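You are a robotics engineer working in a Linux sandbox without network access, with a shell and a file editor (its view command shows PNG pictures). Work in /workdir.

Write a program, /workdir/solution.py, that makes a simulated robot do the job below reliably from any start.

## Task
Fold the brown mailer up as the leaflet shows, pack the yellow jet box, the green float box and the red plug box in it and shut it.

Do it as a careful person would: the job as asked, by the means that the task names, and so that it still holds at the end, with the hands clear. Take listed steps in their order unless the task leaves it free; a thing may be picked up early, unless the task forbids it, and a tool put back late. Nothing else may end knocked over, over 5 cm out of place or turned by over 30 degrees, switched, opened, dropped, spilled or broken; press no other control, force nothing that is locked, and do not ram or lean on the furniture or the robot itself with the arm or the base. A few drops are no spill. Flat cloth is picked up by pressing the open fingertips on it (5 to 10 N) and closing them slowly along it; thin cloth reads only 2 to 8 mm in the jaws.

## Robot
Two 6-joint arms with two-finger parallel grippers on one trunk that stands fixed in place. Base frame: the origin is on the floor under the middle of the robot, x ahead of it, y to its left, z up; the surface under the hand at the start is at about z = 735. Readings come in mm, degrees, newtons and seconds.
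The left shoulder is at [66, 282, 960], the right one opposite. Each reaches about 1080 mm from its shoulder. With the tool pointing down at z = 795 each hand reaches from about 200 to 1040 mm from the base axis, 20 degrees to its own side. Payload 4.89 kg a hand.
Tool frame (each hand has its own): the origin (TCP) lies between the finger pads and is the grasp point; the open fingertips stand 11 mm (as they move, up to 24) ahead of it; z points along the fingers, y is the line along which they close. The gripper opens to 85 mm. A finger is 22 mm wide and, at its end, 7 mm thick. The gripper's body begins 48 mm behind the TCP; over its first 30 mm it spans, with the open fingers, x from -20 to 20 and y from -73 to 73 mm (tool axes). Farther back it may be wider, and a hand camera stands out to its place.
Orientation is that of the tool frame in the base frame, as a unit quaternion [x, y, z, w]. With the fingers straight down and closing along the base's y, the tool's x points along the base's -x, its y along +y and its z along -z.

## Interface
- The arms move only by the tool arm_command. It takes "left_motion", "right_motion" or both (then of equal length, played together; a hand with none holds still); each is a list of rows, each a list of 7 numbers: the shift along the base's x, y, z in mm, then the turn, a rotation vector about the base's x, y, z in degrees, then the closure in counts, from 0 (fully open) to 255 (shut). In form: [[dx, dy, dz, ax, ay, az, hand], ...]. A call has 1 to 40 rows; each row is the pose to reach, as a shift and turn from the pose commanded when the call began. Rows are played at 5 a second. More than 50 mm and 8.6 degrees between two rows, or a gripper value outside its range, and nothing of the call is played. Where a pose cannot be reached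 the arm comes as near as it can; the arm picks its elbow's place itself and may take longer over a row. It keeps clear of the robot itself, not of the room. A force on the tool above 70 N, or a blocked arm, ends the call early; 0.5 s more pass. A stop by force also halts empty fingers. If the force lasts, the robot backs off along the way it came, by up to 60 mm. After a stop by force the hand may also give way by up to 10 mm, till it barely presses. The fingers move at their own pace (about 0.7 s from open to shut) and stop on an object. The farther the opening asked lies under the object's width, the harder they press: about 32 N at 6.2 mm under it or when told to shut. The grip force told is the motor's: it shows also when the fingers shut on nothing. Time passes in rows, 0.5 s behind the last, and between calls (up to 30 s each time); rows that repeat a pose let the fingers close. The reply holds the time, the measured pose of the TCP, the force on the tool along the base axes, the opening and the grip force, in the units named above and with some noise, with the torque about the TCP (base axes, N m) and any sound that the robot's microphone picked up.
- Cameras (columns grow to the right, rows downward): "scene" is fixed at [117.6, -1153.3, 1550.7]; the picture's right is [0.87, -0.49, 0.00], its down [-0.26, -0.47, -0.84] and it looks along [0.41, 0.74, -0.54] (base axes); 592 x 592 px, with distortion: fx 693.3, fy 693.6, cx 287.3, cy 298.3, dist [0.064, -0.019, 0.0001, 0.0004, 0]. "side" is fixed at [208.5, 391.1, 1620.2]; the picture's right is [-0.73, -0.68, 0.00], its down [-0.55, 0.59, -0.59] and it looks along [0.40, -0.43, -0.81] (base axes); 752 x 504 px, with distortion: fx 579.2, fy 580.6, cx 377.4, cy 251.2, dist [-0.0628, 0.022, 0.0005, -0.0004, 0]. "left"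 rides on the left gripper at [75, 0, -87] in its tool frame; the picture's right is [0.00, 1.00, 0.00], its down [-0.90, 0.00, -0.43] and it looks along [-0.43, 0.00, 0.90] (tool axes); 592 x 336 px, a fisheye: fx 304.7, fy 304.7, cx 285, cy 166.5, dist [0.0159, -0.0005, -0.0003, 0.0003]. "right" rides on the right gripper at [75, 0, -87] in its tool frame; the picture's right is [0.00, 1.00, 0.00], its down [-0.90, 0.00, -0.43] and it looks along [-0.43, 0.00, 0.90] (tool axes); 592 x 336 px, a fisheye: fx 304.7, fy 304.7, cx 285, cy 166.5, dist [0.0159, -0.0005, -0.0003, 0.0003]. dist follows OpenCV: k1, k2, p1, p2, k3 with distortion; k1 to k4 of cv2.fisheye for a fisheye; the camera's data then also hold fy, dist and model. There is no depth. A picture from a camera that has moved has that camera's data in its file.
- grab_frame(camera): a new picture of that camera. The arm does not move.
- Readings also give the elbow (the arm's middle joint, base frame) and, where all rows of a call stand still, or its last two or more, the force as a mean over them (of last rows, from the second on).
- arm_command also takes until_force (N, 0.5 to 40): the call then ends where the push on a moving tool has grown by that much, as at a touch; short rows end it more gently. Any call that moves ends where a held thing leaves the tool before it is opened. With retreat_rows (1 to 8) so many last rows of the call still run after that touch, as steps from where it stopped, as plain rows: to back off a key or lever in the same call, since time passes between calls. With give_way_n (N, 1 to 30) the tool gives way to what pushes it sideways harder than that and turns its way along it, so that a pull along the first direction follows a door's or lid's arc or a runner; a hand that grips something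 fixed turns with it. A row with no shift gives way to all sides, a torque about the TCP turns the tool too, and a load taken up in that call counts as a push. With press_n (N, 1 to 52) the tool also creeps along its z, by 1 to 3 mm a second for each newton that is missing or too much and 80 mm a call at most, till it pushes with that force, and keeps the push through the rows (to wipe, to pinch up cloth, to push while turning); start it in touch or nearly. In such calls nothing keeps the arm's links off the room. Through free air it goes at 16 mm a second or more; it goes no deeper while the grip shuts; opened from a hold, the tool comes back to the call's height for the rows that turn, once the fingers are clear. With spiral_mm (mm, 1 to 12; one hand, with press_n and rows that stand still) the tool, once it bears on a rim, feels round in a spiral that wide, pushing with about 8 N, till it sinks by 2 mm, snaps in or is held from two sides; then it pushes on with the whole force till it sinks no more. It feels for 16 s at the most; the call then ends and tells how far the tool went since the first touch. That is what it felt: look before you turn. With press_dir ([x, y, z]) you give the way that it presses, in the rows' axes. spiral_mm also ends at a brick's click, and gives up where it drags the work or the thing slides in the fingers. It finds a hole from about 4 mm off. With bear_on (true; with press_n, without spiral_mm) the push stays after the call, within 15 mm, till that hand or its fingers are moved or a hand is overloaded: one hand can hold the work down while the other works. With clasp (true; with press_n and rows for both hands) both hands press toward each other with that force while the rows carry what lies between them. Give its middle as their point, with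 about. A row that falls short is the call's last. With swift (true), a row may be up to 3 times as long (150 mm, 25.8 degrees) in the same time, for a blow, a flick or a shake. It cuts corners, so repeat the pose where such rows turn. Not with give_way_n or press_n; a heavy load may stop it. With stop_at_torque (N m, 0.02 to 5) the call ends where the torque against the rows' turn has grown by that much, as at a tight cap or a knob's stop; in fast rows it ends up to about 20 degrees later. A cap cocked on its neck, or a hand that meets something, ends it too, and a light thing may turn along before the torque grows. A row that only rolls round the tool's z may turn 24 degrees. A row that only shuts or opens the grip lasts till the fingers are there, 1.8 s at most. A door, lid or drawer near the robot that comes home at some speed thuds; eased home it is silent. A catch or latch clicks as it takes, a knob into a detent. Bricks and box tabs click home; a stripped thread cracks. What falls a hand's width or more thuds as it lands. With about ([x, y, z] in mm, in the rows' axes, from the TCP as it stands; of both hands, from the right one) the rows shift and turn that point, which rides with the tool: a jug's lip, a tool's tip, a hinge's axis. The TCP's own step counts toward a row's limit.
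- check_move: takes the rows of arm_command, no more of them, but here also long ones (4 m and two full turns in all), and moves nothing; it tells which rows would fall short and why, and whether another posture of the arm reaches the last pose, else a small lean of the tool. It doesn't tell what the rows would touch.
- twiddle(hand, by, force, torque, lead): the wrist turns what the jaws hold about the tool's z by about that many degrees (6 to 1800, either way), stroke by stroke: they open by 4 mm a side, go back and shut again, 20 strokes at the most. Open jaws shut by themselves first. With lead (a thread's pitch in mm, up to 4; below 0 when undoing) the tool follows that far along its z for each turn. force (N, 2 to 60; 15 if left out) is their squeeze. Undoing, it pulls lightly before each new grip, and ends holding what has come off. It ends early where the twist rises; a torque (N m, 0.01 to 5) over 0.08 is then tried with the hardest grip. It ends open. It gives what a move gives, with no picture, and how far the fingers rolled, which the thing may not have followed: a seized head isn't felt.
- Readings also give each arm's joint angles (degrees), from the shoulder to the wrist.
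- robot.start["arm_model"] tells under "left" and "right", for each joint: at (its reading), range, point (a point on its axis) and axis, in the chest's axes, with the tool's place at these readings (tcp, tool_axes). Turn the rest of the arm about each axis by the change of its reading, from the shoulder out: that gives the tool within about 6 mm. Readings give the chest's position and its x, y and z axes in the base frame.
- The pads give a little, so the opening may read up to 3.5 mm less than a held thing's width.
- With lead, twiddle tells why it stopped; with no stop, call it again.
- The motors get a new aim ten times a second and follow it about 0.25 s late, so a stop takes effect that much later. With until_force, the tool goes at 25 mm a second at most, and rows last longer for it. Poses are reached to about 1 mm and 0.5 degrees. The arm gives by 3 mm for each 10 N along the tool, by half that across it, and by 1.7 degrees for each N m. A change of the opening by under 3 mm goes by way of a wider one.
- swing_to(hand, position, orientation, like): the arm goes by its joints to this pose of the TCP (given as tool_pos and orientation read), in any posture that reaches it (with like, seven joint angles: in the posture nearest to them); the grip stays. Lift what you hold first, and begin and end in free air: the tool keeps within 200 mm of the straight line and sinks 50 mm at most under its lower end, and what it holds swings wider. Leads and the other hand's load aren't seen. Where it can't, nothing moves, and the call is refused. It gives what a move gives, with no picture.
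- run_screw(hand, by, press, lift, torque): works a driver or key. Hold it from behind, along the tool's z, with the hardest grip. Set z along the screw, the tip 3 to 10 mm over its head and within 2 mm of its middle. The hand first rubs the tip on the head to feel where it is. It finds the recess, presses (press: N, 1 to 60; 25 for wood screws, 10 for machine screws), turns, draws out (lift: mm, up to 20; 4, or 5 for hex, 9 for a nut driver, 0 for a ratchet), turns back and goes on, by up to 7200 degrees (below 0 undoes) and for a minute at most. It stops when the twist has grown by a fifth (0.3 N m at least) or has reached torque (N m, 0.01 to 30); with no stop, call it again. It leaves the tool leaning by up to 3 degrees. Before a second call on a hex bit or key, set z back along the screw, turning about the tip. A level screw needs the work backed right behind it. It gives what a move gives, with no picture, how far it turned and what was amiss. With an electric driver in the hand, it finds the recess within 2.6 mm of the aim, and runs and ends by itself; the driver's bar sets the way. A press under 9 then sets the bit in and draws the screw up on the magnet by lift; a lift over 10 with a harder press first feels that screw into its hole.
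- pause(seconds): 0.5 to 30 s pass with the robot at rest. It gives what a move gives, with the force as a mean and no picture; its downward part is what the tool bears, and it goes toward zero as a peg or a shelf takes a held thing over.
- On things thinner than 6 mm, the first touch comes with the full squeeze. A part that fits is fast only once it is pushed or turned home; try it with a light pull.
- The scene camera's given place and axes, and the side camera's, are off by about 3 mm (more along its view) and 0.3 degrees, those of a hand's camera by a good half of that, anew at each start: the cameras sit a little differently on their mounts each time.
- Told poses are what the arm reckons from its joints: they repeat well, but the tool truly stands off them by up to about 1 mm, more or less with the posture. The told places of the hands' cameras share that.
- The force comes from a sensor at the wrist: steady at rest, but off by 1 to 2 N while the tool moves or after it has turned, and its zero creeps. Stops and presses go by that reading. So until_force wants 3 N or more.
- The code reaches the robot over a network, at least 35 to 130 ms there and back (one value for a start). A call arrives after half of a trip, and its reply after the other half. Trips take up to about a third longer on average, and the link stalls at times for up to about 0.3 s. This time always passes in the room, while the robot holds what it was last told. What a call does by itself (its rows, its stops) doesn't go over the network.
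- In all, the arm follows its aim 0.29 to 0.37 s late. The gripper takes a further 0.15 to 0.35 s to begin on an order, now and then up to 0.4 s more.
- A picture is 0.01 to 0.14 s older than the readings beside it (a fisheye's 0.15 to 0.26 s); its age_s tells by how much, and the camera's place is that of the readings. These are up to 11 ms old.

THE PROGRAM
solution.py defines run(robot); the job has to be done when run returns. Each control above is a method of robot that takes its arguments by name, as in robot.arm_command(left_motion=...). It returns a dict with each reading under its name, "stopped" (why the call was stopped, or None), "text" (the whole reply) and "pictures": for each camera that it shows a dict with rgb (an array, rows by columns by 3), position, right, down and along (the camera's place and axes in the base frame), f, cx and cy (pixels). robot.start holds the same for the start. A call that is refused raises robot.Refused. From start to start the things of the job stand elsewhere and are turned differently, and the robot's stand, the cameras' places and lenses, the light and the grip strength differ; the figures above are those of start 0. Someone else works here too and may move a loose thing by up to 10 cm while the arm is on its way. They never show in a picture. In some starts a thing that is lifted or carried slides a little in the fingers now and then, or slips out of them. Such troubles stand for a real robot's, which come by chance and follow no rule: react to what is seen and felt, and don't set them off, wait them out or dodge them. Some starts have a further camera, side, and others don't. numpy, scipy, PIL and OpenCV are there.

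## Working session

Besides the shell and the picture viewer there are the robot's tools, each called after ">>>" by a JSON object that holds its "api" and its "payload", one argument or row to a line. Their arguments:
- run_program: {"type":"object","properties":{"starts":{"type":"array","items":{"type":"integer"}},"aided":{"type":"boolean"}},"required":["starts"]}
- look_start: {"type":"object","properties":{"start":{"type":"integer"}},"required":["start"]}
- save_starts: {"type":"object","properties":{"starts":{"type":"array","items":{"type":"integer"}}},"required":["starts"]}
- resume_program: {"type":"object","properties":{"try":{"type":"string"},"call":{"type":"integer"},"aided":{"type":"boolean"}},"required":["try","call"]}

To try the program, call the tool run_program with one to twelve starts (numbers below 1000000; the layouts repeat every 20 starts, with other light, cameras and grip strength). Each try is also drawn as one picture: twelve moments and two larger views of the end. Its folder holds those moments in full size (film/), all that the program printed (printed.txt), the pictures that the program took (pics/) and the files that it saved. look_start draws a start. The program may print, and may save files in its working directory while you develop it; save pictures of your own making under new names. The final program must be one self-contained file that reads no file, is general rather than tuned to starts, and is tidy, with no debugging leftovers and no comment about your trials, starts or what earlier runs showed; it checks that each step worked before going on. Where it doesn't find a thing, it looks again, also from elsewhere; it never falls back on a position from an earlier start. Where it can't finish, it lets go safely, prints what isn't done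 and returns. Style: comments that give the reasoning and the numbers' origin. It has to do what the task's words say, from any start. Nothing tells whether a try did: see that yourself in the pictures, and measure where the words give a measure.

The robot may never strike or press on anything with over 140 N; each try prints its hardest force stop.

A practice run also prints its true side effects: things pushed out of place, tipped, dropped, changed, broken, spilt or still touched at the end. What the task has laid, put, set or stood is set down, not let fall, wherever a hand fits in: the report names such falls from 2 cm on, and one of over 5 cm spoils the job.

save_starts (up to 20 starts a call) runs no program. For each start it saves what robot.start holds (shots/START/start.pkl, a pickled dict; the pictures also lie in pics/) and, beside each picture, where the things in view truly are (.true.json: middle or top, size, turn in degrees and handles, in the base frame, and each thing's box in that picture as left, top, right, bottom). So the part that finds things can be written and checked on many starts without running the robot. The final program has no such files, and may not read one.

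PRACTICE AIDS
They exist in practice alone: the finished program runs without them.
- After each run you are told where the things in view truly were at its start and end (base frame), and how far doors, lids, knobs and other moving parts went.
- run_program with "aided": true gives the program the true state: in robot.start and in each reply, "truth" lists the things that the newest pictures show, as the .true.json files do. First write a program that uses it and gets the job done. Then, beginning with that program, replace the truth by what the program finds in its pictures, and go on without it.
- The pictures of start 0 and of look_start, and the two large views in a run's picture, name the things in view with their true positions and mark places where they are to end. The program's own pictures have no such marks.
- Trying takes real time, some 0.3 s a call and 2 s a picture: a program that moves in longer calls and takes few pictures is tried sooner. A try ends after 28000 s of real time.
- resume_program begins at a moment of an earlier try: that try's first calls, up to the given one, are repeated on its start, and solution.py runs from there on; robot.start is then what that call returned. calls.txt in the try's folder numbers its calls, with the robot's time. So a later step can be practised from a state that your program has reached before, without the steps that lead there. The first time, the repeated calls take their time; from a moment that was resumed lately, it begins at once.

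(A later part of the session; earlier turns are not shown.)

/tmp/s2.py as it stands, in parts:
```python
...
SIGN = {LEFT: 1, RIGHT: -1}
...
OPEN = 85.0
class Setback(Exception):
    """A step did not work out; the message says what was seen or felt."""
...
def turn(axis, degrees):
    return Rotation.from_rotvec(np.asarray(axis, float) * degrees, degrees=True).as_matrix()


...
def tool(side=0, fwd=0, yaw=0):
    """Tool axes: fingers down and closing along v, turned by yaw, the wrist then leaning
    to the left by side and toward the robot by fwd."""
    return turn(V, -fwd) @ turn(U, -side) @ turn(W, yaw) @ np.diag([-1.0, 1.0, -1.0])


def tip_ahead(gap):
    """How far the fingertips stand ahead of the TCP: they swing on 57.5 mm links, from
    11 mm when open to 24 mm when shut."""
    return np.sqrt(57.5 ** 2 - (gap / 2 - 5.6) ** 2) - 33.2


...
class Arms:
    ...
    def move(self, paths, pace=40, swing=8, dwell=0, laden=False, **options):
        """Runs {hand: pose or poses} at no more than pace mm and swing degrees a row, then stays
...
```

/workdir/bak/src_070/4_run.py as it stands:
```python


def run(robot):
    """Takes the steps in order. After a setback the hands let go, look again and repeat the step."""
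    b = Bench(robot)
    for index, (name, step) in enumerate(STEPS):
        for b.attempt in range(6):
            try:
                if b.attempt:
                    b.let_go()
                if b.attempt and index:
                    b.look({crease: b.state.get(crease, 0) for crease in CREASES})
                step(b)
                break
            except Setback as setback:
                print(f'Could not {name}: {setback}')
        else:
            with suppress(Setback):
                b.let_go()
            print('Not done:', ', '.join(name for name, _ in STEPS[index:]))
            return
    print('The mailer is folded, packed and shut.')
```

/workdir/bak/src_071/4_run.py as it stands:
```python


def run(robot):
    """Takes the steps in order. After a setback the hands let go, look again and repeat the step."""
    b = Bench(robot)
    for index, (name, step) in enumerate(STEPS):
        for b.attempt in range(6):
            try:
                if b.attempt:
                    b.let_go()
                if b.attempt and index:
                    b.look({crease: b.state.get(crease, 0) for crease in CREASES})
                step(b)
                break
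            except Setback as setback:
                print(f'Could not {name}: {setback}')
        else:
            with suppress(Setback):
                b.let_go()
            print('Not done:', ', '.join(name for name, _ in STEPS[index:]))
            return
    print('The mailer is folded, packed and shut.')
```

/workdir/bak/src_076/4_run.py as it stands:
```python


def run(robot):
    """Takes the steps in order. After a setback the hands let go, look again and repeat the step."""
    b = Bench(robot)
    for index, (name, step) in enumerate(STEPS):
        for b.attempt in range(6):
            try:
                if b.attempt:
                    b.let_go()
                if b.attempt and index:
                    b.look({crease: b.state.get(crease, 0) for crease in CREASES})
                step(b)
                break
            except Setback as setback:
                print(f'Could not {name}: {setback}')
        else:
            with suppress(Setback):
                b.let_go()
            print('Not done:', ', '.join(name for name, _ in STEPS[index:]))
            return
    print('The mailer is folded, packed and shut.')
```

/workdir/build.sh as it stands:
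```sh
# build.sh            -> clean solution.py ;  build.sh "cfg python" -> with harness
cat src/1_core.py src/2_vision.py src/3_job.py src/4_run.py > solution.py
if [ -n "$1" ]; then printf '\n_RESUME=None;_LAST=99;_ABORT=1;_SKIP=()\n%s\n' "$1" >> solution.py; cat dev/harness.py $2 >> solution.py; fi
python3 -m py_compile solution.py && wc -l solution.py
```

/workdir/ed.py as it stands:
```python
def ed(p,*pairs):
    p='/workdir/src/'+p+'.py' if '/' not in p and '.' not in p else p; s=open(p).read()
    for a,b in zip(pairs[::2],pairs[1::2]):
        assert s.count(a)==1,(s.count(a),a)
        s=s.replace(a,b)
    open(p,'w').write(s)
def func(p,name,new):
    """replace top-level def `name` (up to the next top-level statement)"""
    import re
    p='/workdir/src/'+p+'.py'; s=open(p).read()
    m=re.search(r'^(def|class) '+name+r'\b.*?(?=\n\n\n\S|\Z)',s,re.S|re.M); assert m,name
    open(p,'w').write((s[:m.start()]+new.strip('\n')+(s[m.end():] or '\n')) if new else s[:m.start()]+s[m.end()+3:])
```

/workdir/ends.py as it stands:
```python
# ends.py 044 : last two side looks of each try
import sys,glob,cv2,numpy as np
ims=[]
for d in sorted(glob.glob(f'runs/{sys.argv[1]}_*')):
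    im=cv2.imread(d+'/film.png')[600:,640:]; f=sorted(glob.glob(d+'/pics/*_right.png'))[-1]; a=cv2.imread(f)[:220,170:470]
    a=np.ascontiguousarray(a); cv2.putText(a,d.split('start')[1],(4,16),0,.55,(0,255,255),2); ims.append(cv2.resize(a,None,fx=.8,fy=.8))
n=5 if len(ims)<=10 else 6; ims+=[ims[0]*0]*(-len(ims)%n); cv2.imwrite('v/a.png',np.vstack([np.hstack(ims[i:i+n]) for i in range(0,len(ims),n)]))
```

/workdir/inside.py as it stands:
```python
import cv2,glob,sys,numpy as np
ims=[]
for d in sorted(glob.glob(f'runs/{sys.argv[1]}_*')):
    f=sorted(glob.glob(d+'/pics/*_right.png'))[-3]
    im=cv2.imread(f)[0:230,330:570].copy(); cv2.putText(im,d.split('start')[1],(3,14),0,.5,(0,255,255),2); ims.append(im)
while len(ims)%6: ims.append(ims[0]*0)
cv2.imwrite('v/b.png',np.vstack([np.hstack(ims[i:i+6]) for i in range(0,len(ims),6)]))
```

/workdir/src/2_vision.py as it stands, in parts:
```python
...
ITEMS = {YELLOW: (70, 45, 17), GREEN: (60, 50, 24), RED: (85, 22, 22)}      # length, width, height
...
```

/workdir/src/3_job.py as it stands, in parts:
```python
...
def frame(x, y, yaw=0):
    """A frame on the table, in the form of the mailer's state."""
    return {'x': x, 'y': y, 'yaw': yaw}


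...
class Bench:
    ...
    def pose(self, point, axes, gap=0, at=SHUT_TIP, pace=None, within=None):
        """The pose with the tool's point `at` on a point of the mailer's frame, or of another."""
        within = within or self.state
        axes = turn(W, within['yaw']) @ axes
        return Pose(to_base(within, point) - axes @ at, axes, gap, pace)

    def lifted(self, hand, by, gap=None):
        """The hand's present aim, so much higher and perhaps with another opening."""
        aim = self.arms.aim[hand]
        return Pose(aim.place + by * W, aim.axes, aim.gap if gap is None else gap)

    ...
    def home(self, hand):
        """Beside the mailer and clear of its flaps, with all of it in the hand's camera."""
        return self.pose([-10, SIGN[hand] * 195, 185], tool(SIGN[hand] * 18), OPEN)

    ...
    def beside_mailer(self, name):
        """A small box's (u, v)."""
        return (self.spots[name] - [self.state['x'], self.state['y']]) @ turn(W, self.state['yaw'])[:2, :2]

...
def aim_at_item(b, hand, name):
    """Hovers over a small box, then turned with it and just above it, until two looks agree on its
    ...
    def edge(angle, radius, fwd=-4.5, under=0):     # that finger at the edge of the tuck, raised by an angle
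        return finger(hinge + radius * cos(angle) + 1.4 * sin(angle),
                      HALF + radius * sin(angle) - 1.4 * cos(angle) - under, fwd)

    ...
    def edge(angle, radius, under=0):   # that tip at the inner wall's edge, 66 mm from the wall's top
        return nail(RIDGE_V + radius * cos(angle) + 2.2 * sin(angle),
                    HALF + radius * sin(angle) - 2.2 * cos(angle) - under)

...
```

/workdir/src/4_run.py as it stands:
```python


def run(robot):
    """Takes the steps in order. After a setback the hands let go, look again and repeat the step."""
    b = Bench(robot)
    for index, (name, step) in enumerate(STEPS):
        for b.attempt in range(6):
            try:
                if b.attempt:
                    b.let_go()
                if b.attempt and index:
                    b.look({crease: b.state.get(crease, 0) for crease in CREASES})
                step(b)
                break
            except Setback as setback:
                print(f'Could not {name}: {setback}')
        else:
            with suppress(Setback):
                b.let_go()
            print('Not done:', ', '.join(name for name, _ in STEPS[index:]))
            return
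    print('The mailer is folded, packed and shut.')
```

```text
truly, at the start (base frame, mm): brown mailer middle [550.0, -152.0, 736.0], turned -76.0 degrees; yellow jet box middle [514.0, 236.0, 743.0], turned -92.0 degrees; brown mailer inside top [554.0, -151.0, 738.0], turned -76.0 degrees; green float box middle [727.0, 135.0, 747.0], turned -3.0 degrees; red plug box middle [524.0, -465.0, 746.0], turned 140.0 degrees; brown mailer right inner wall middle [598.0, -338.0, 736.0], turned to 0.0 degrees (shut 90.0, open 0.0); brown mailer right wall top middle [589.0, -304.0, 736.0], turned to 0.0 degrees (shut 90.0, open 0.0); brown mailer right front ear middle [495.0, -279.0, 736.0], turned to -0.0 degrees (shut 90.0, open 0.0); brown mailer right outer wall middle [580.0, -269.0, 736.0], turned to -0.0 degrees (shut 90.0, open 0.0); mailer leaflet middle [795.0, -492.0, 868.0], turned -89.0 degrees; brown mailer right back ear middle [660.0, -236.0, 736.0], turned to 0.0 degrees (shut 90.0, open 0.0); brown mailer front wall middle [467.0, -174.0, 736.0], turned to 0.0 degrees (shut 90.0, open 0.0); brown mailer left inner wall middle [502.0, 34.0, 736.0], turned to 0.0 degrees (shut 90.0, open 0.0); brown mailer right lid wing middle [741.0, -207.0, 736.0], turned to 0.0 degrees (shut 90.0, open 0.0); brown mailer back wall middle [634.0, -130.0, 736.0], turned to -0.0 degrees (shut 90.0, open 0.0); brown mailer left wall top middle [511.0, 0.0, 736.0], turned to 0.0 degrees (shut 90.0, open 0.0)
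truly, at the end (base frame, mm): brown mailer middle [476.0, -64.0, 736.0], turned -88.0 degrees; yellow jet box middle [478.0, -43.0, 746.0], turned -177.0 degrees; brown mailer inside top [480.0, -64.0, 738.0], turned -88.0 degrees; green float box middle [478.0, -34.0, 767.0], turned 3.0 degrees; red plug box middle [482.0, -94.0, 749.0], turned -178.0 degrees; brown mailer left wall top middle [473.0, 21.0, 801.0], turned to 92.7 degrees (shut 90.0, open 0.0); brown mailer right wall top middle [480.0, -149.0, 801.0], turned to 90.7 degrees (shut 90.0, open 0.0); brown mailer left outer wall middle [473.0, 25.0, 769.0], turned to 89.6 degrees (shut 90.0, open 0.0); brown mailer right outer wall middle [480.0, -152.0, 769.0], turned to 89.6 degrees (shut 90.0, open 0.0); brown mailer left lid wing middle [476.0, 13.0, 775.0], turned to 90.9 degrees (shut 90.0, open 0.0); brown mailer right lid wing middle [482.0, -141.0, 775.0], turned to 89.9 degrees (shut 90.0, open 0.0); brown mailer left front ear middle [443.0, 20.0, 768.0], turned to 89.5 degrees (shut 90.0, open 0.0); brown mailer left inner wall middle [473.0, 17.0, 769.0], turned to 86.7 degrees (shut 90.0, open 0.0); brown mailer right inner wall middle [480.0, -145.0, 769.0], turned to 88.7 degrees (shut 90.0, open 0.0); brown mailer right front ear middle [450.0, -150.0, 768.0], turned to 89.5 degrees (shut 90.0, open 0.0); brown mailer left back ear middle [503.0, 22.0, 768.0], turned to 89.5 degrees (shut 90.0, open 0.0)
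truly, parts that move: brown mailer right inner wall turns from 90 (shut) to 0 (open) degrees: 0 at the start, 0 to 130.4 on the way, 88.7 at the end; brown mailer right wall top turns from 90 (shut) to 0 (open) degrees: 0 at the start, -1 to 91.2 on the way, 90.7 at the end; brown mailer right front ear turns from 90 (shut) to 0 (open) degrees: -0 at the start, -73 to 159.7 on the way, 89.5 at the end; brown mailer right outer wall turns from 90 (shut) to 0 (open) degrees: -0 at the start, -0 to 90.4 on the way, 89.6 at the end; brown mailer right back ear turns from 90 (shut) to 0 (open) degrees: 0 at the start, -71 to 153.6 on the way, 89.5 at the end; brown mailer front wall turns from 90 (shut) to 0 (open) degrees: 0 at the start, 0 to 161.5 on the way, 89.8 at the end; brown mailer left inner wall turns from 90 (shut) to 0 (open) degrees: 0 at the start, 0 to 129.9 on the way, 86.7 at the end; brown mailer right lid wing turns from 90 (shut) to 0 (open) degrees: 0 at the start, 0 to 158.9 on the way, 89.9 at the end
The mailer is folded, packed and shut.

start 9019: the program ran to its end; ended at 595 s after 298 calls; force stops 0; side effects: none; picture: runs/076_start9019/film.png
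truly, at the start (base frame, mm): brown mailer middle [644.0, -53.0, 736.0], turned -87.0 degrees; yellow jet box middle [722.0, 230.0, 743.0], turned 161.0 degrees; brown mailer inside top [648.0, -53.0, 738.0], turned -87.0 degrees; green float box middle [859.0, 140.0, 747.0], turned 47.0 degrees; red plug box middle [689.0, -352.0, 746.0], turned 159.0 degrees; brown mailer left inner wall middle [634.0, 139.0, 736.0], turned to 0.0 degrees (shut 90.0, open 0.0); brown mailer left wall top middle [636.0, 103.0, 736.0], turned to 0.0 degrees (shut 90.0, open 0.0); brown mailer right inner wall middle [654.0, -245.0, 736.0], turned to 0.0 degrees (shut 90.0, open 0.0); brown mailer left front ear middle [553.0, 51.0, 736.0], turned to -0.0 degrees (shut 90.0, open 0.0); brown mailer right wall top middle [652.0, -210.0, 736.0], turned to 0.0 degrees (shut 90.0, open 0.0); brown mailer left outer wall middle [637.0, 68.0, 736.0], turned to -0.0 degrees (shut 90.0, open 0.0); brown mailer right outer wall middle [650.0, -174.0, 736.0], turned to -0.0 degrees (shut 90.0, open 0.0); brown mailer right front ear middle [564.0, -166.0, 736.0], turned to -0.0 degrees (shut 90.0, open 0.0); brown mailer right back ear middle [734.0, -158.0, 736.0], turned to 0.0 degrees (shut 90.0, open 0.0); mailer leaflet middle [925.0, -431.0, 868.0], turned -90.0 degrees; brown mailer left back ear middle [723.0, 60.0, 736.0], turned to 0.0 degrees (shut 90.0, open 0.0)
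truly, at the end (base frame, mm): brown mailer middle [605.0, 87.0, 736.0], turned -86.0 degrees; yellow jet box middle [606.0, 109.0, 746.0], turned -176.0 degrees; brown mailer inside top [609.0, 88.0, 738.0], turned -86.0 degrees; green float box middle [605.0, 118.0, 767.0], turned 4.0 degrees; red plug box middle [609.0, 58.0, 749.0], turned -176.0 degrees; brown mailer right wall top middle [610.0, 2.0, 801.0], turned to 91.9 degrees (shut 90.0, open 0.0); brown mailer left wall top middle [599.0, 172.0, 801.0], turned to 90.4 degrees (shut 90.0, open 0.0); brown mailer right outer wall middle [610.0, -1.0, 769.0], turned to 89.6 degrees (shut 90.0, open 0.0); brown mailer left outer wall middle [599.0, 176.0, 769.0], turned to 89.6 degrees (shut 90.0, open 0.0); brown mailer right lid wing middle [612.0, 11.0, 775.0], turned to 90.4 degrees (shut 90.0, open 0.0); brown mailer left lid wing middle [602.0, 164.0, 775.0], turned to 89.8 degrees (shut 90.0, open 0.0); brown mailer right inner wall middle [610.0, 6.0, 769.0], turned to 87.5 degrees (shut 90.0, open 0.0); brown mailer right front ear middle [580.0, 0.0, 768.0], turned to 89.5 degrees (shut 90.0, open 0.0); brown mailer left front ear middle [569.0, 170.0, 768.0], turned to 89.5 degrees (shut 90.0, open 0.0); brown mailer left inner wall middle [599.0, 169.0, 770.0], turned to 89.0 degrees (shut 90.0, open 0.0); brown mailer right back ear middle [640.0, 4.0, 767.0], turned to 89.5 degrees (shut 90.0, open 0.0)
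truly, parts that move: brown mailer left inner wall turns from 90 (shut) to 0 (open) degrees: 0 at the start, 0 to 132.9 on the way, 89 at the end; brown mailer left wall top turns from 90 (shut) to 0 (open) degrees: 0 at the start, -0.8 to 92.6 on the way, 90.4 at the end; brown mailer right inner wall turns from 90 (shut) to 0 (open) degrees: 0 at the start, 0 to 108.3 on the way, 87.5 at the end; brown mailer left front ear turns from 90 (shut) to 0 (open) degrees: -0 at the start, -67 to 160.8 on the way, 89.5 at the end; brown mailer right wall top turns from 90 (shut) to 0 (open) degrees: 0 at the start, -0.8 to 92.3 on the way, 91.9 at the end; brown mailer left outer wall turns from 90 (shut) to 0 (open) degrees: -0 at the start, -0.1 to 90.4 on the way, 89.6 at the end; brown mailer right outer wall turns from 90 (shut) to 0 (open) degrees: -0 at the start, -0 to 90.4 on the way, 89.6 at the end; brown mailer right front ear turns from 90 (shut) to 0 (open) degrees: -0 at the start, -67 to 158.9 on the way, 89.5 at the end
The mailer is folded, packed and shut.

start 9000: the program ran to its end; ended at 646 s after 303 calls; force stops 0; side effects: none; picture: runs/076_start9000/film.png
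truly, at the start (base frame, mm): brown mailer middle [636.0, -62.0, 736.0], turned -79.0 degrees; yellow jet box middle [610.0, 318.0, 743.0], turned 139.0 degrees; brown mailer inside top [640.0, -61.0, 738.0], turned -79.0 degrees; green float box middle [765.0, 219.0, 747.0], turned -18.0 degrees; red plug box middle [721.0, -391.0, 746.0], turned 62.0 degrees; brown mailer right inner wall middle [671.0, -251.0, 736.0], turned to 0.0 degrees (shut 90.0, open 0.0); brown mailer right wall top middle [665.0, -216.0, 736.0], turned to 0.0 degrees (shut 90.0, open 0.0); mailer leaflet middle [903.0, -437.0, 868.0], turned -84.0 degrees; brown mailer right outer wall middle [658.0, -181.0, 736.0], turned to -0.0 degrees (shut 90.0, open 0.0); brown mailer right back ear middle [739.0, -153.0, 736.0], turned to 0.0 degrees (shut 90.0, open 0.0); brown mailer right front ear middle [572.0, -185.0, 736.0], turned to -0.0 degrees (shut 90.0, open 0.0); brown mailer left inner wall middle [601.0, 127.0, 736.0], turned to 0.0 degrees (shut 90.0, open 0.0); brown mailer right lid wing middle [823.0, -130.0, 736.0], turned to 0.0 degrees (shut 90.0, open 0.0); brown mailer left wall top middle [607.0, 92.0, 736.0], turned to 0.0 degrees (shut 90.0, open 0.0); brown mailer left outer wall middle [614.0, 57.0, 736.0], turned to -0.0 degrees (shut 90.0, open 0.0); brown mailer left front ear middle [532.0, 29.0, 736.0], turned to -0.0 degrees (shut 90.0, open 0.0)
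truly, at the end (base frame, mm): brown mailer middle [604.0, 90.0, 736.0], turned -85.0 degrees; yellow jet box middle [605.0, 115.0, 746.0], turned -174.0 degrees; brown mailer inside top [608.0, 91.0, 738.0], turned -85.0 degrees; green float box middle [604.0, 125.0, 767.0], turned 6.0 degrees; red plug box middle [609.0, 61.0, 749.0], turned 5.0 degrees; brown mailer left wall top middle [597.0, 175.0, 801.0], turned to 93.0 degrees (shut 90.0, open 0.0); brown mailer right wall top middle [612.0, 5.0, 801.0], turned to 92.8 degrees (shut 90.0, open 0.0); brown mailer right outer wall middle [612.0, 2.0, 769.0], turned to 89.6 degrees (shut 90.0, open 0.0); brown mailer left outer wall middle [597.0, 179.0, 769.0], turned to 89.6 degrees (shut 90.0, open 0.0); brown mailer left lid wing middle [602.0, 167.0, 775.0], turned to 89.9 degrees (shut 90.0, open 0.0); brown mailer right lid wing middle [615.0, 15.0, 775.0], turned to 91.2 degrees (shut 90.0, open 0.0); brown mailer left front ear middle [567.0, 173.0, 768.0], turned to 89.5 degrees (shut 90.0, open 0.0); brown mailer right front ear middle [582.0, 3.0, 768.0], turned to 89.5 degrees (shut 90.0, open 0.0); brown mailer left inner wall middle [597.0, 171.0, 769.0], turned to 86.4 degrees (shut 90.0, open 0.0); brown mailer right inner wall middle [611.0, 9.0, 769.0], turned to 86.6 degrees (shut 90.0, open 0.0); brown mailer right back ear middle [642.0, 8.0, 768.0], turned to 89.5 degrees (shut 90.0, open 0.0)
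truly, parts that move: brown mailer right inner wall turns from 90 (shut) to 0 (open) degrees: 0 at the start, 0 to 134.8 on the way, 86.6 at the end; brown mailer right wall top turns from 90 (shut) to 0 (open) degrees: 0 at the start, -0.8 to 93.3 on the way, 92.8 at the end; brown mailer right outer wall turns from 90 (shut) to 0 (open) degrees: -0 at the start, -0 to 90.4 on the way, 89.6 at the end; brown mailer right back ear turns from 90 (shut) to 0 (open) degrees: 0 at the start, -71 to 154.3 on the way, 89.5 at the end; brown mailer right front ear turns from 90 (shut) to 0 (open) degrees: -0 at the start, -65.4 to 160.8 on the way, 89.5 at the end; brown mailer left inner wall turns from 90 (shut) to 0 (open) degrees: 0 at the start, 0 to 130.2 on the way, 86.4 at the end; brown mailer right lid wing turns from 90 (shut) to 0 (open) degrees: 0 at the start, 0 to 161 on the way, 91.2 at the end; brown mailer left wall top turns from 90 (shut) to 0 (open) degrees: 0 at the start, -0.7 to 93.2 on the way, 93 at the end
The mailer is folded, packed and shut.

start 9003: the program ran to its end; ended at 637 s after 306 calls; force stops 0; side effects: none; picture: runs/076_start9003/film.png
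truly, at the start (base frame, mm): brown mailer middle [539.0, -72.0, 736.0], turned -78.0 degrees; yellow jet box middle [602.0, 192.0, 743.0], turned 32.0 degrees; brown mailer inside top [543.0, -71.0, 738.0], turned -78.0 degrees; green float box middle [760.0, 122.0, 747.0], turned 25.0 degrees; red plug box middle [495.0, -365.0, 746.0], turned -92.0 degrees; brown mailer left inner wall middle [499.0, 116.0, 736.0], turned to 0.0 degrees (shut 90.0, open 0.0); brown mailer left wall top middle [506.0, 82.0, 736.0], turned to 0.0 degrees (shut 90.0, open 0.0); brown mailer left outer wall middle [514.0, 47.0, 736.0], turned to -0.0 degrees (shut 90.0, open 0.0); brown mailer left back ear middle [600.0, 53.0, 736.0], turned to 0.0 degrees (shut 90.0, open 0.0); brown mailer right inner wall middle [579.0, -259.0, 736.0], turned to 0.0 degrees (shut 90.0, open 0.0); brown mailer right wall top middle [572.0, -225.0, 736.0], turned to 0.0 degrees (shut 90.0, open 0.0); brown mailer left front ear middle [433.0, 17.0, 736.0], turned to -0.0 degrees (shut 90.0, open 0.0); brown mailer left lid wing middle [686.0, 63.0, 736.0], turned to 0.0 degrees (shut 90.0, open 0.0); brown mailer right outer wall middle [565.0, -190.0, 736.0], turned to -0.0 degrees (shut 90.0, open 0.0); mailer leaflet middle [806.0, -440.0, 868.0], turned -91.0 degrees; brown mailer right back ear middle [645.0, -160.0, 736.0], turned to 0.0 degrees (shut 90.0, open 0.0)
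truly, at the end (base frame, mm): brown mailer middle [522.0, -7.0, 736.0], turned -88.0 degrees; yellow jet box middle [525.0, 13.0, 746.0], turned 2.0 degrees; brown mailer inside top [526.0, -7.0, 738.0], turned -88.0 degrees; green float box middle [525.0, 22.0, 767.0], turned 3.0 degrees; red plug box middle [527.0, -37.0, 749.0], turned -178.0 degrees; brown mailer right wall top middle [525.0, -92.0, 801.0], turned to 92.4 degrees (shut 90.0, open 0.0); brown mailer left wall top middle [519.0, 78.0, 801.0], turned to 92.8 degrees (shut 90.0, open 0.0); brown mailer right outer wall middle [525.0, -95.0, 769.0], turned to 89.6 degrees (shut 90.0, open 0.0); brown mailer left outer wall middle [519.0, 82.0, 769.0], turned to 89.6 degrees (shut 90.0, open 0.0); brown mailer left lid wing middle [521.0, 70.0, 775.0], turned to 89.7 degrees (shut 90.0, open 0.0); brown mailer right lid wing middle [527.0, -83.0, 775.0], turned to 92.0 degrees (shut 90.0, open 0.0); brown mailer right front ear middle [495.0, -93.0, 768.0], turned to 89.5 degrees (shut 90.0, open 0.0); brown mailer right inner wall middle [525.0, -88.0, 769.0], turned to 86.9 degrees (shut 90.0, open 0.0); brown mailer left front ear middle [489.0, 77.0, 768.0], turned to 89.5 degrees (shut 90.0, open 0.0); brown mailer left inner wall middle [519.0, 75.0, 769.0], turned to 86.5 degrees (shut 90.0, open 0.0); brown mailer right back ear middle [555.0, -91.0, 767.0], turned to 89.5 degrees (shut 90.0, open 0.0)
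truly, parts that move: brown mailer left inner wall turns from 90 (shut) to 0 (open) degrees: 0 at the start, 0 to 99.8 on the way, 86.5 at the end; brown mailer left wall top turns from 90 (shut) to 0 (open) degrees: 0 at the start, 0 to 94.1 on the way, 92.8 at the end; brown mailer left outer wall turns from 90 (shut) to 0 (open) degrees: -0 at the start, -0 to 90.4 on the way, 89.6 at the end; brown mailer left back ear turns from 90 (shut) to 0 (open) degrees: 0 at the start, -69.6 to 155 on the way, 89.5 at the end; brown mailer right inner wall turns from 90 (shut) to 0 (open) degrees: 0 at the start, 0 to 134.7 on the way, 86.9 at the end; brown mailer right wall top turns from 90 (shut) to 0 (open) degrees: 0 at the start, -0.9 to 92.9 on the way, 92.4 at the end; brown mailer left front ear turns from 90 (shut) to 0 (open) degrees: -0 at the start, -72.2 to 160.9 on the way, 89.5 at the end; brown mailer left lid wing turns from 90 (shut) to 0 (open) degrees: 0 at the start, 0 to 158.5 on the way, 89.7 at the end
The mailer is folded, packed and shut.
```

```bash
cd /workdir && python3 ends.py 076 && python3 inside.py 076 && cmp solution.py bak/solution_076.py && echo same; python3 -m pyflakes solution.py 2>&1 | head; grep -n -i "open(\|pickle\|trial\|earlier run\|debug" solution.py | head
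```

```text
same
python3.13: No module named pyflakes
1201:def lid_open(b):
1222:    b.move({hand: over_lid(b, hand) + [held(lid_open(b), b.state['tuck'], OPEN)._replace(pace=25)]})
1237:    hand, start, tuck = b.near_hand(), lid_open(b), b.state['tuck']
1268:    if lid_open(b) < 20:        # from above, the side walls hide a lid that stands a little ajar
1271:    if lid_open(b) > 5:
1272:        raise Setback(f'it stands {lid_open(b):.0f} degrees open')
```

View /workdir/v/a.png

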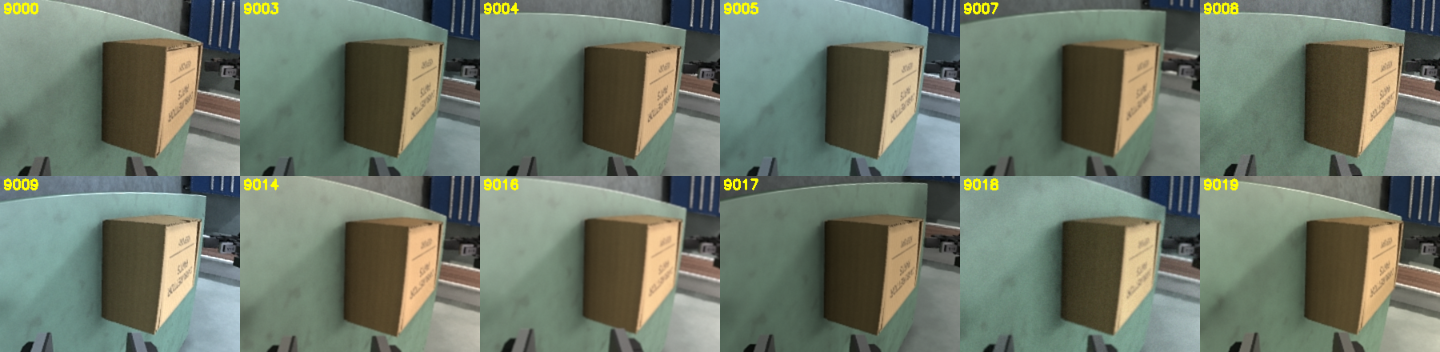

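View /workdir/v/b.png

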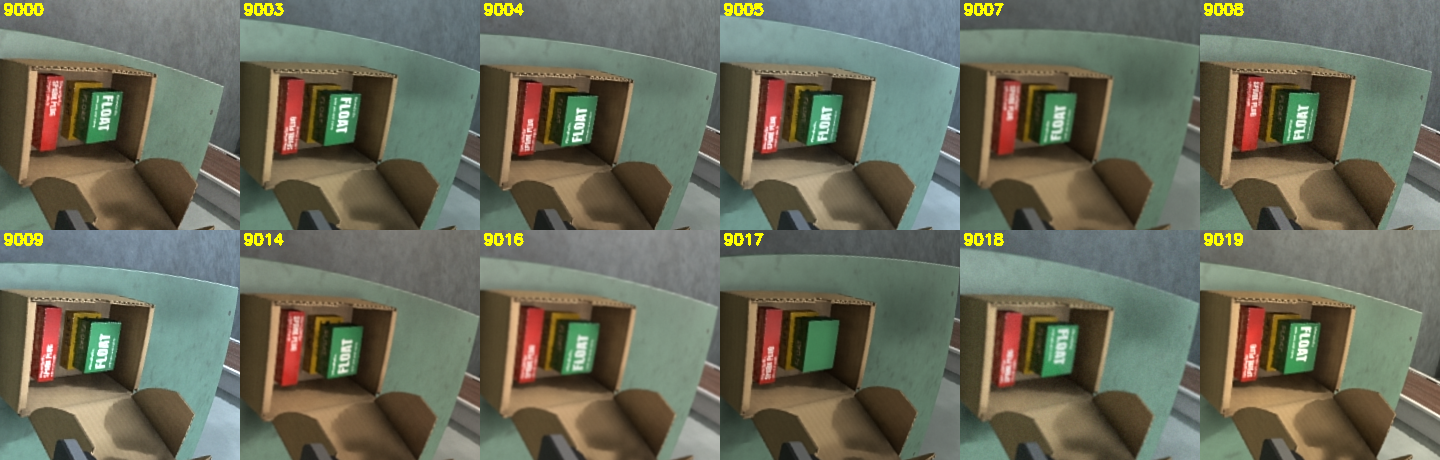

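```bash
cd /workdir; ls dev; ls runs/076_start9017/pics | grep left.png | tr '\n' ' '; python3 - <<'E'
import glob,cv2,numpy as np
fs=sorted(glob.glob('/workdir/runs/076_start9017/pics/*left.png'))[-18:-6]
ims=[]
for f in fs:
    im=cv2.resize(cv2.imread(f),None,fx=.6,fy=.6); cv2.putText(im,f[-12:-9],(4,16),0,.6,(0,255,255),2); ims.append(im)
cv2.imwrite('/workdir/v/c.png',np.vstack([np.hstack(ims[i:i+4]) for i in (0,4,8)]))
E
```

```text
drop.py
e1.py
e10.py
e2.py
e3.py
e4.py
e5.py
e6.py
e7.py
e8.py
e9.py
geo.py
harness.py
lib0.py
lib1.py
once.py
probe.py
probe2.py
short.py
steps.py
steps_v1.py
x.py
000_left.png 003_left.png 007_left.png 011_left.png 016_left.png 030_left.png 035_left.png 047_left.png 055_left.png 063_left.png 066_left.png 070_left.png 073_left.png 091_left.png 099_left.png 111_left.png 122_left.png 140_left.png 157_left.png 190_left.png 221_left.png 225_left.png 229_left.png 239_left.png 243_left.png 248_left.png 261_left.png 265_left.png 267_left.png 269_left.png 271_left.png 287_left.png 292_left.png 294_left.png 296_left.png 298_left.png 301_left.png 305_left.png 315_left.png 333_left.png 345_left.png 356_left.png 368_left.png 382_left.png 385_left.png 
```

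View /workdir/v/c.png

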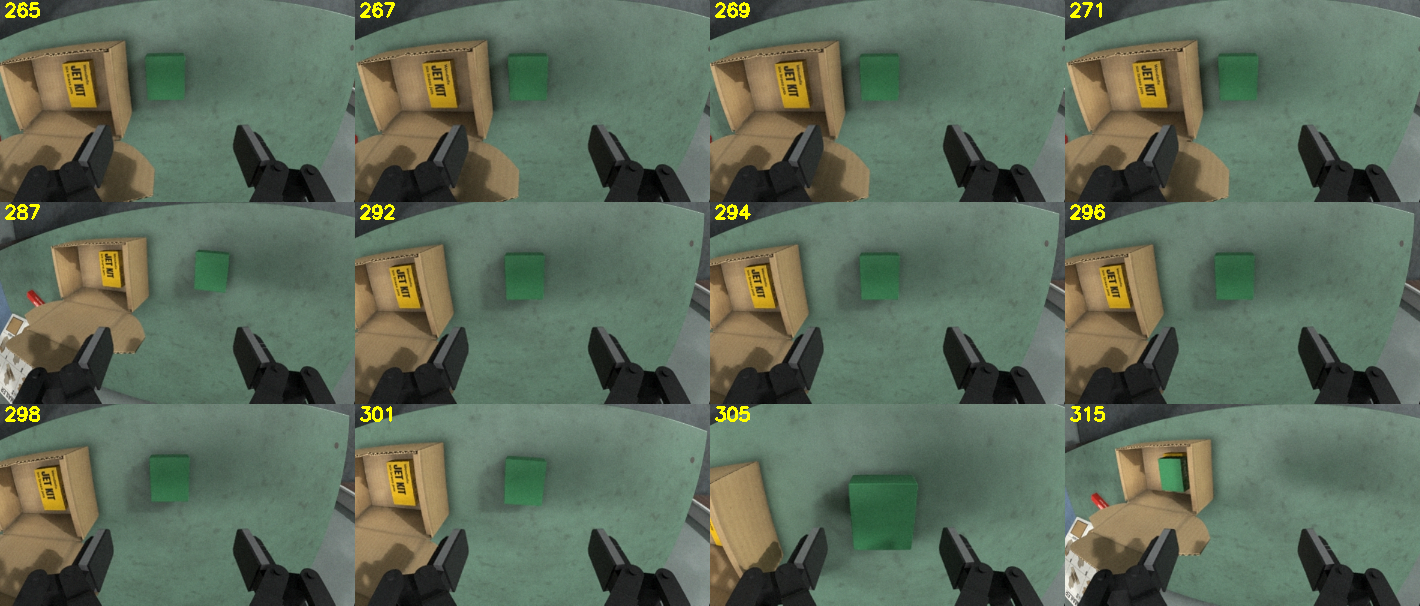

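```bash
cd /workdir && cat dev/drop.py; grep -n "^STEP" runs/074_start8000/log.txt
```

```text
_ci=carry_in
def carry_in(b,hand,name):
    if name[:3] not in _DROP: return _ci(b,hand,name)
    v=_DROP[name[:3]]; s=SIGN[hand]; fu,fv=b.beside_mailer(name); rw=fu,s*max(abs(fv),225)
    b.move({hand: b.pose([*rw, 185], tool(), OPEN)}); item=pick(b,hand,name)
    b.move({hand:[carrying(b,name,[0,0,35],item)]+[carrying(b,name,p) for p in((*rw,35),(0,s*215,35),(-5,s*190,83),(-5,v,83))]},pace=30,laden=True)
    _DROP.pop(name[:3]); b.move({hand:b.lifted(hand,0,ITEMS[name][1]+15)},dwell=3); b.move({hand:b.lifted(hand,15)}); raise Setback('DROPPED')
1:STEP 0 lay the blank ready try 0 call 0 real 0
61:STEP 1 raise the back wall try 0 call 71 real 256
75:STEP 2 raise the front wall try 0 call 85 real 336
82:STEP 3 square the back wall try 0 call 92 real 362
91:STEP 4 square the front wall try 0 call 101 real 421
100:STEP 5 fold the left ears in try 0 call 110 real 476
115:STEP 6 fold the right ears in try 0 call 125 real 561
130:STEP 7 lock the right side wall try 0 call 140 real 633
160:STEP 8 lock the left side wall try 0 call 170 real 800
190:STEP 9 pack the yellow jet box try 0 call 200 real 962
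207:STEP 10 pack the green float box try 0 call 217 real 1003
224:STEP 11 pack the red plug box try 0 call 234 real 1050
```

```bash
cd /workdir && cat > dev/edge.py <<'E'
_ci=carry_in
def carry_in(b,hand,name):
    if name[:3] not in _DROP: return _ci(b,hand,name)
    v,ang=_DROP.pop(name[:3]); s=SIGN[hand]; fu,fv=b.beside_mailer(name); rw=fu,s*max(abs(fv),225); L,Wd,H=ITEMS[name]
    b.move({hand: b.pose([*rw, 185], tool(), OPEN)}); item=aim_at_item(b,hand,name)
    at=(0,0,tip_ahead(L)+max(4,H-16)-H/2); t=tool(0,0,s*90)
    b.move({hand:[b.pose([0,0,w+H/2],t,85,at,p,item) for w,p in((50,None),(25,None),(0,5))]})
    b.move({hand:b.lifted(hand,0,L-5)},dwell=2)
    tt=turn(W,s*ang)@tool(s*80,0,s*90)
    b.move({hand:[b.lifted(hand,50),b.pose([-20,s*300,70],t,L-5,at),b.pose([-20,s*300,70],tt,L-5,at),b.pose([-20,s*v,70],tt,L-5,at)]},pace=25)
    b.move({hand:b.pose([-20,s*v,Wd/2],tt,L-5,at)},pace=5,until_force=6)
    b.move({hand:b.lifted(hand,0,85)},dwell=3)
    b.move({hand:[b.pose([-20,s*(v+30),90],tt,85,at),b.pose([-20,s*300,120],tt,85,at),b.pose([-20,s*300,150],t,85,at),b.home(hand)]}); raise Setback('DROPPED')
E
sh build.sh "_RESUME=('074_start8000',10);_LAST=10;_ABORT=4;_DROP={'gre':(135,0)}" dev/edge.py
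```

```text
1408 solution.py
```

>>> {"api": "resume_program", "payload": {
  "try": "074_start8000",
  "call": 217
}}

```text
start 8000: the program ran to its end; ended at 621 s after 141 calls; force stops 0; side effects: none; picture: runs/077_start8000/film.png
truly, at the start (base frame, mm): brown mailer middle [636.0, -62.0, 736.0], turned -79.0 degrees; yellow jet box middle [610.0, 318.0, 743.0], turned 139.0 degrees; brown mailer inside top [640.0, -62.0, 738.0], turned -79.0 degrees; green float box middle [765.0, 219.0, 747.0], turned -18.0 degrees; red plug box middle [721.0, -391.0, 746.0], turned 62.0 degrees; mailer leaflet middle [903.0, -438.0, 868.0], turned -84.0 degrees; brown mailer left inner wall middle [601.0, 127.0, 736.0], turned to 0.0 degrees (shut 90.0, open 0.0); brown mailer left wall top middle [607.0, 92.0, 736.0], turned to 0.0 degrees (shut 90.0, open 0.0); brown mailer right inner wall middle [671.0, -251.0, 736.0], turned to 0.0 degrees (shut 90.0, open 0.0); brown mailer left outer wall middle [614.0, 57.0, 736.0], turned to -0.0 degrees (shut 90.0, open 0.0); brown mailer left back ear middle [700.0, 60.0, 736.0], turned to 0.0 degrees (shut 90.0, open 0.0); brown mailer right wall top middle [664.0, -217.0, 736.0], turned to 0.0 degrees (shut 90.0, open 0.0); brown mailer left front ear middle [532.0, 29.0, 736.0], turned to -0.0 degrees (shut 90.0, open 0.0); brown mailer left lid wing middle [786.0, 68.0, 736.0], turned to 0.0 degrees (shut 90.0, open 0.0); brown mailer right outer wall middle [658.0, -181.0, 736.0], turned to -0.0 degrees (shut 90.0, open 0.0); brown mailer right back ear middle [739.0, -154.0, 736.0], turned to 0.0 degrees (shut 90.0, open 0.0)
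truly, at the end (base frame, mm): brown mailer middle [610.0, 89.0, 736.0], turned -85.0 degrees; yellow jet box middle [612.0, 107.0, 746.0], turned -175.0 degrees; brown mailer inside top [614.0, 89.0, 738.0], turned -85.0 degrees; green float box middle [573.0, 278.0, 760.0], turned 4.0 degrees; red plug box middle [721.0, -391.0, 746.0], turned 62.0 degrees; brown mailer left lid wing middle [665.0, 195.0, 854.0], turned to 0.3 degrees (shut 90.0, open 0.0); brown mailer left wall top middle [603.0, 174.0, 801.0], turned to 93.1 degrees (shut 90.0, open 0.0); brown mailer left outer wall middle [603.0, 177.0, 769.0], turned to 89.6 degrees (shut 90.0, open 0.0); brown mailer left front ear middle [573.0, 171.0, 768.0], turned to 89.5 degrees (shut 90.0, open 0.0); brown mailer left inner wall middle [603.0, 170.0, 769.0], turned to 86.3 degrees (shut 90.0, open 0.0); brown mailer left back ear middle [636.0, 176.0, 770.0], turned to 89.4 degrees (shut 90.0, open 0.0); brown mailer right lid wing middle [682.0, -6.0, 854.0], turned to 0.4 degrees (shut 90.0, open 0.0); brown mailer lid middle [674.0, 94.0, 854.0], turned to 0.5 degrees (shut 90.0, open 0.0); brown mailer tuck flap middle [675.0, 94.0, 934.0], turned to 10.8 degrees (shut 90.0, open 0.0); brown mailer front wall middle [556.0, 84.0, 769.0], turned to 89.8 degrees (shut 90.0, open 0.0); brown mailer right wall top middle [617.0, 4.0, 801.0], turned to 92.1 degrees (shut 90.0, open 0.0)
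truly, parts that move: brown mailer left inner wall turns from 90 (shut) to 0 (open) degrees: 0 at the start, 0 to 123.9 on the way, 86.3 at the end; brown mailer left wall top turns from 90 (shut) to 0 (open) degrees: 0 at the start, -0.8 to 93.2 on the way, 93.1 at the end; brown mailer right inner wall turns from 90 (shut) to 0 (open) degrees: 0 at the start, 0 to 109.4 on the way, 87.3 at the end; brown mailer left outer wall turns from 90 (shut) to 0 (open) degrees: -0 at the start, -0 to 90.4 on the way, 89.6 at the end; brown mailer left back ear turns from 90 (shut) to 0 (open) degrees: 0 at the start, -70.9 to 154.8 on the way, 89.4 at the end; brown mailer right wall top turns from 90 (shut) to 0 (open) degrees: 0 at the start, -0.8 to 92.2 on the way, 92.1 at the end; brown mailer left front ear turns from 90 (shut) to 0 (open) degrees: -0 at the start, -69.9 to 161 on the way, 89.5 at the end; brown mailer left lid wing turns from 90 (shut) to 0 (open) degrees: 0 at the start, 0 to 0.4 on the way, 0.3 at the end
Could not pack the green float box: DROPPED
Could not pack the green float box: the green float box is not where it was last seen
Could not pack the green float box: the green float box is not where it was last seen
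ABORT pack the green float box the green float box is not where it was last seen
```

```bash
cd /workdir && python3 - <<'E'
from ed import ed
ed('3_job','''def pick(b, hand, name):
    """Finds a small box on the table, grips it across its width and returns the frame where it lies."""
''','''def lay_flat(b, hand, name):
    """A box that has slipped may stand on edge, 45 mm high or more. Spread fingertips lay it down, but
    pass over one that lies flat. By turns they sweep away from the mailer and from the table's edge."""
    yaw = (SIGN[hand] * 90, 0)[b.attempt % 2]
    above, *sweep = (b.pose(turn(W, yaw) @ point, tool(0, 0, -yaw), 30, within=frame(*b.spots[name]))
                     for point in ((-45, 0, 100), (-45, 0, 36), (30, 0, 36)))
    b.move({hand: above})
    b.move({hand: sweep}, pace=5, until_force=6)
    b.move({hand: b.lifted(hand, 70)})


def pick(b, hand, name):
    """Finds a small box on the table, grips it across its width and returns the frame where it lies."""
    if b.attempt > 1:
        lay_flat(b, hand, name)
''')
E
sh build.sh "_RESUME=('074_start8000',10);_LAST=10;_ABORT=5;_DROP={'gre':(135,0)}" dev/edge.py
```

```text
1421 solution.py
```

>>> {"api": "resume_program", "payload": {
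  "try": "074_start8000",
  "call": 217
}}

```text
start 8000: the program ran to its end; ended at 739 s after 194 calls; force stops 0; side effects: none; picture: runs/078_start8000/film.png
truly, at the start (base frame, mm): brown mailer middle [636.0, -62.0, 736.0], turned -79.0 degrees; yellow jet box middle [610.0, 318.0, 743.0], turned 139.0 degrees; brown mailer inside top [640.0, -62.0, 738.0], turned -79.0 degrees; green float box middle [765.0, 219.0, 747.0], turned -18.0 degrees; red plug box middle [721.0, -391.0, 746.0], turned 62.0 degrees; mailer leaflet middle [903.0, -438.0, 868.0], turned -84.0 degrees; brown mailer left inner wall middle [601.0, 127.0, 736.0], turned to 0.0 degrees (shut 90.0, open 0.0); brown mailer left wall top middle [607.0, 92.0, 736.0], turned to 0.0 degrees (shut 90.0, open 0.0); brown mailer right inner wall middle [671.0, -251.0, 736.0], turned to 0.0 degrees (shut 90.0, open 0.0); brown mailer left outer wall middle [614.0, 57.0, 736.0], turned to -0.0 degrees (shut 90.0, open 0.0); brown mailer left back ear middle [700.0, 60.0, 736.0], turned to 0.0 degrees (shut 90.0, open 0.0); brown mailer right wall top middle [664.0, -217.0, 736.0], turned to 0.0 degrees (shut 90.0, open 0.0); brown mailer left front ear middle [532.0, 29.0, 736.0], turned to -0.0 degrees (shut 90.0, open 0.0); brown mailer left lid wing middle [786.0, 68.0, 736.0], turned to 0.0 degrees (shut 90.0, open 0.0); brown mailer right outer wall middle [658.0, -181.0, 736.0], turned to -0.0 degrees (shut 90.0, open 0.0); brown mailer right back ear middle [739.0, -154.0, 736.0], turned to 0.0 degrees (shut 90.0, open 0.0)
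truly, at the end (base frame, mm): brown mailer middle [610.0, 89.0, 736.0], turned -85.0 degrees; yellow jet box middle [612.0, 108.0, 746.0], turned -175.0 degrees; brown mailer inside top [614.0, 89.0, 738.0], turned -85.0 degrees; green float box middle [629.0, 403.0, 760.0], turned 0.0 degrees; red plug box middle [721.0, -391.0, 746.0], turned 62.0 degrees; brown mailer right lid wing middle [682.0, -6.0, 854.0], turned to 0.4 degrees (shut 90.0, open 0.0); brown mailer right wall top middle [617.0, 4.0, 801.0], turned to 92.1 degrees (shut 90.0, open 0.0); brown mailer left lid wing middle [665.0, 195.0, 854.0], turned to 0.3 degrees (shut 90.0, open 0.0); brown mailer right outer wall middle [617.0, 1.0, 769.0], turned to 89.6 degrees (shut 90.0, open 0.0); brown mailer right inner wall middle [617.0, 8.0, 769.0], turned to 87.3 degrees (shut 90.0, open 0.0); brown mailer tuck flap middle [675.0, 94.0, 934.0], turned to 10.8 degrees (shut 90.0, open 0.0); brown mailer left back ear middle [636.0, 177.0, 770.0], turned to 89.4 degrees (shut 90.0, open 0.0); brown mailer left outer wall middle [603.0, 177.0, 769.0], turned to 89.6 degrees (shut 90.0, open 0.0); brown mailer left wall top middle [603.0, 174.0, 801.0], turned to 93.1 degrees (shut 90.0, open 0.0); brown mailer left inner wall middle [603.0, 170.0, 769.0], turned to 86.3 degrees (shut 90.0, open 0.0); brown mailer lid middle [674.0, 94.0, 854.0], turned to 0.5 degrees (shut 90.0, open 0.0)
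truly, parts that move: brown mailer left inner wall turns from 90 (shut) to 0 (open) degrees: 0 at the start, 0 to 86.3 on the way, 86.3 at the end; brown mailer left wall top turns from 90 (shut) to 0 (open) degrees: 0 at the start, 0 to 93.2 on the way, 93.1 at the end; brown mailer right inner wall turns from 90 (shut) to 0 (open) degrees: 0 at the start, 0 to 87.3 on the way, 87.3 at the end; brown mailer left outer wall turns from 90 (shut) to 0 (open) degrees: -0 at the start, -0 to 89.6 on the way, 89.6 at the end; brown mailer left back ear turns from 90 (shut) to 0 (open) degrees: 0 at the start, 0 to 89.4 on the way, 89.4 at the end; brown mailer right wall top turns from 90 (shut) to 0 (open) degrees: 0 at the start, 0 to 92.1 on the way, 92.1 at the end; brown mailer left front ear turns from 90 (shut) to 0 (open) degrees: -0 at the start, -0 to -0 on the way, -0 at the end; brown mailer left lid wing turns from 90 (shut) to 0 (open) degrees: 0 at the start, 0 to 0.3 on the way, 0.3 at the end
Could not pack the green float box: DROPPED
Could not pack the green float box: the green float box is not where it was last seen
Could not pack the green float box: the green float box is not where it was last seen
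Could not pack the green float box: the green float box is not where it was last seen
ABORT pack the green float box the green float box is not where it was last seen
```

```bash
cd /workdir && grep -n "lay_flat\|SETBACK" runs/078_start8000/log.txt | cut -c1-130; grep ITEM runs/078_start8000/log.txt | head -8
```

```text
15:SETBACK pack the green float box DROPPED
64:SETBACK pack the green float box the green float box is not where it was last seen
81:308 lay_flat+6 t=572 |l[-14,147,100] e[-0.6,-0.0,-0.2] F[0,0,0] o30.1 
82:309 lay_flat+7 t=578 |l[-6,221,36] e[0.2,-0.3,-0.0] F[0,-1,0] o30.1 
83:310 lay_flat+8 t=579 |l[-7,221,106] e[-0.9,-0.2,-0.2] F[1,-1,0] o30.1 
108:SETBACK pack the green float box the green float box is not where it was last seen
120:346 lay_flat+6 t=632 |l[-60,252,100] e[-0.9,0.4,0.4] F[1,0,0] o30.1 
121:347 lay_flat+7 t=638 |l[15,245,36] e[-0.5,0.1,-0.1] F[0,0,0] o30.1 
122:348 lay_flat+8 t=639 |l[15,245,106] e[-0.8,0.2,0.1] F[0,0,-1] o30.1 
147:SETBACK pack the green float box the green float box is not where it was last seen
159:384 lay_flat+6 t=697 |l[47,212,99] e[-0.8,-0.2,-1.2] F[4,-9,5] o30.4 
160:385 lay_flat+7 t=703 |l[55,287,35] e[-0.2,-0.1,-0.9] F[0,0,-1] o30.4 
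161:386 lay_flat+8 t=704 |l[54,287,105] e[-0.6,-0.0,-1.1] F[0,0,-1] o30.4 
186:SETBACK pack the green float box the green float box is not where it was last seen
ITEM 0 gre [869.6 340.3   0. ]
ITEM 1 gre [869.8 340.2   0. ]
ITEM 14 gre None
ITEM 15 gre None
ITEM 16 gre None
ITEM 17 gre None
ITEM 18 gre None
ITEM 19 gre None
```

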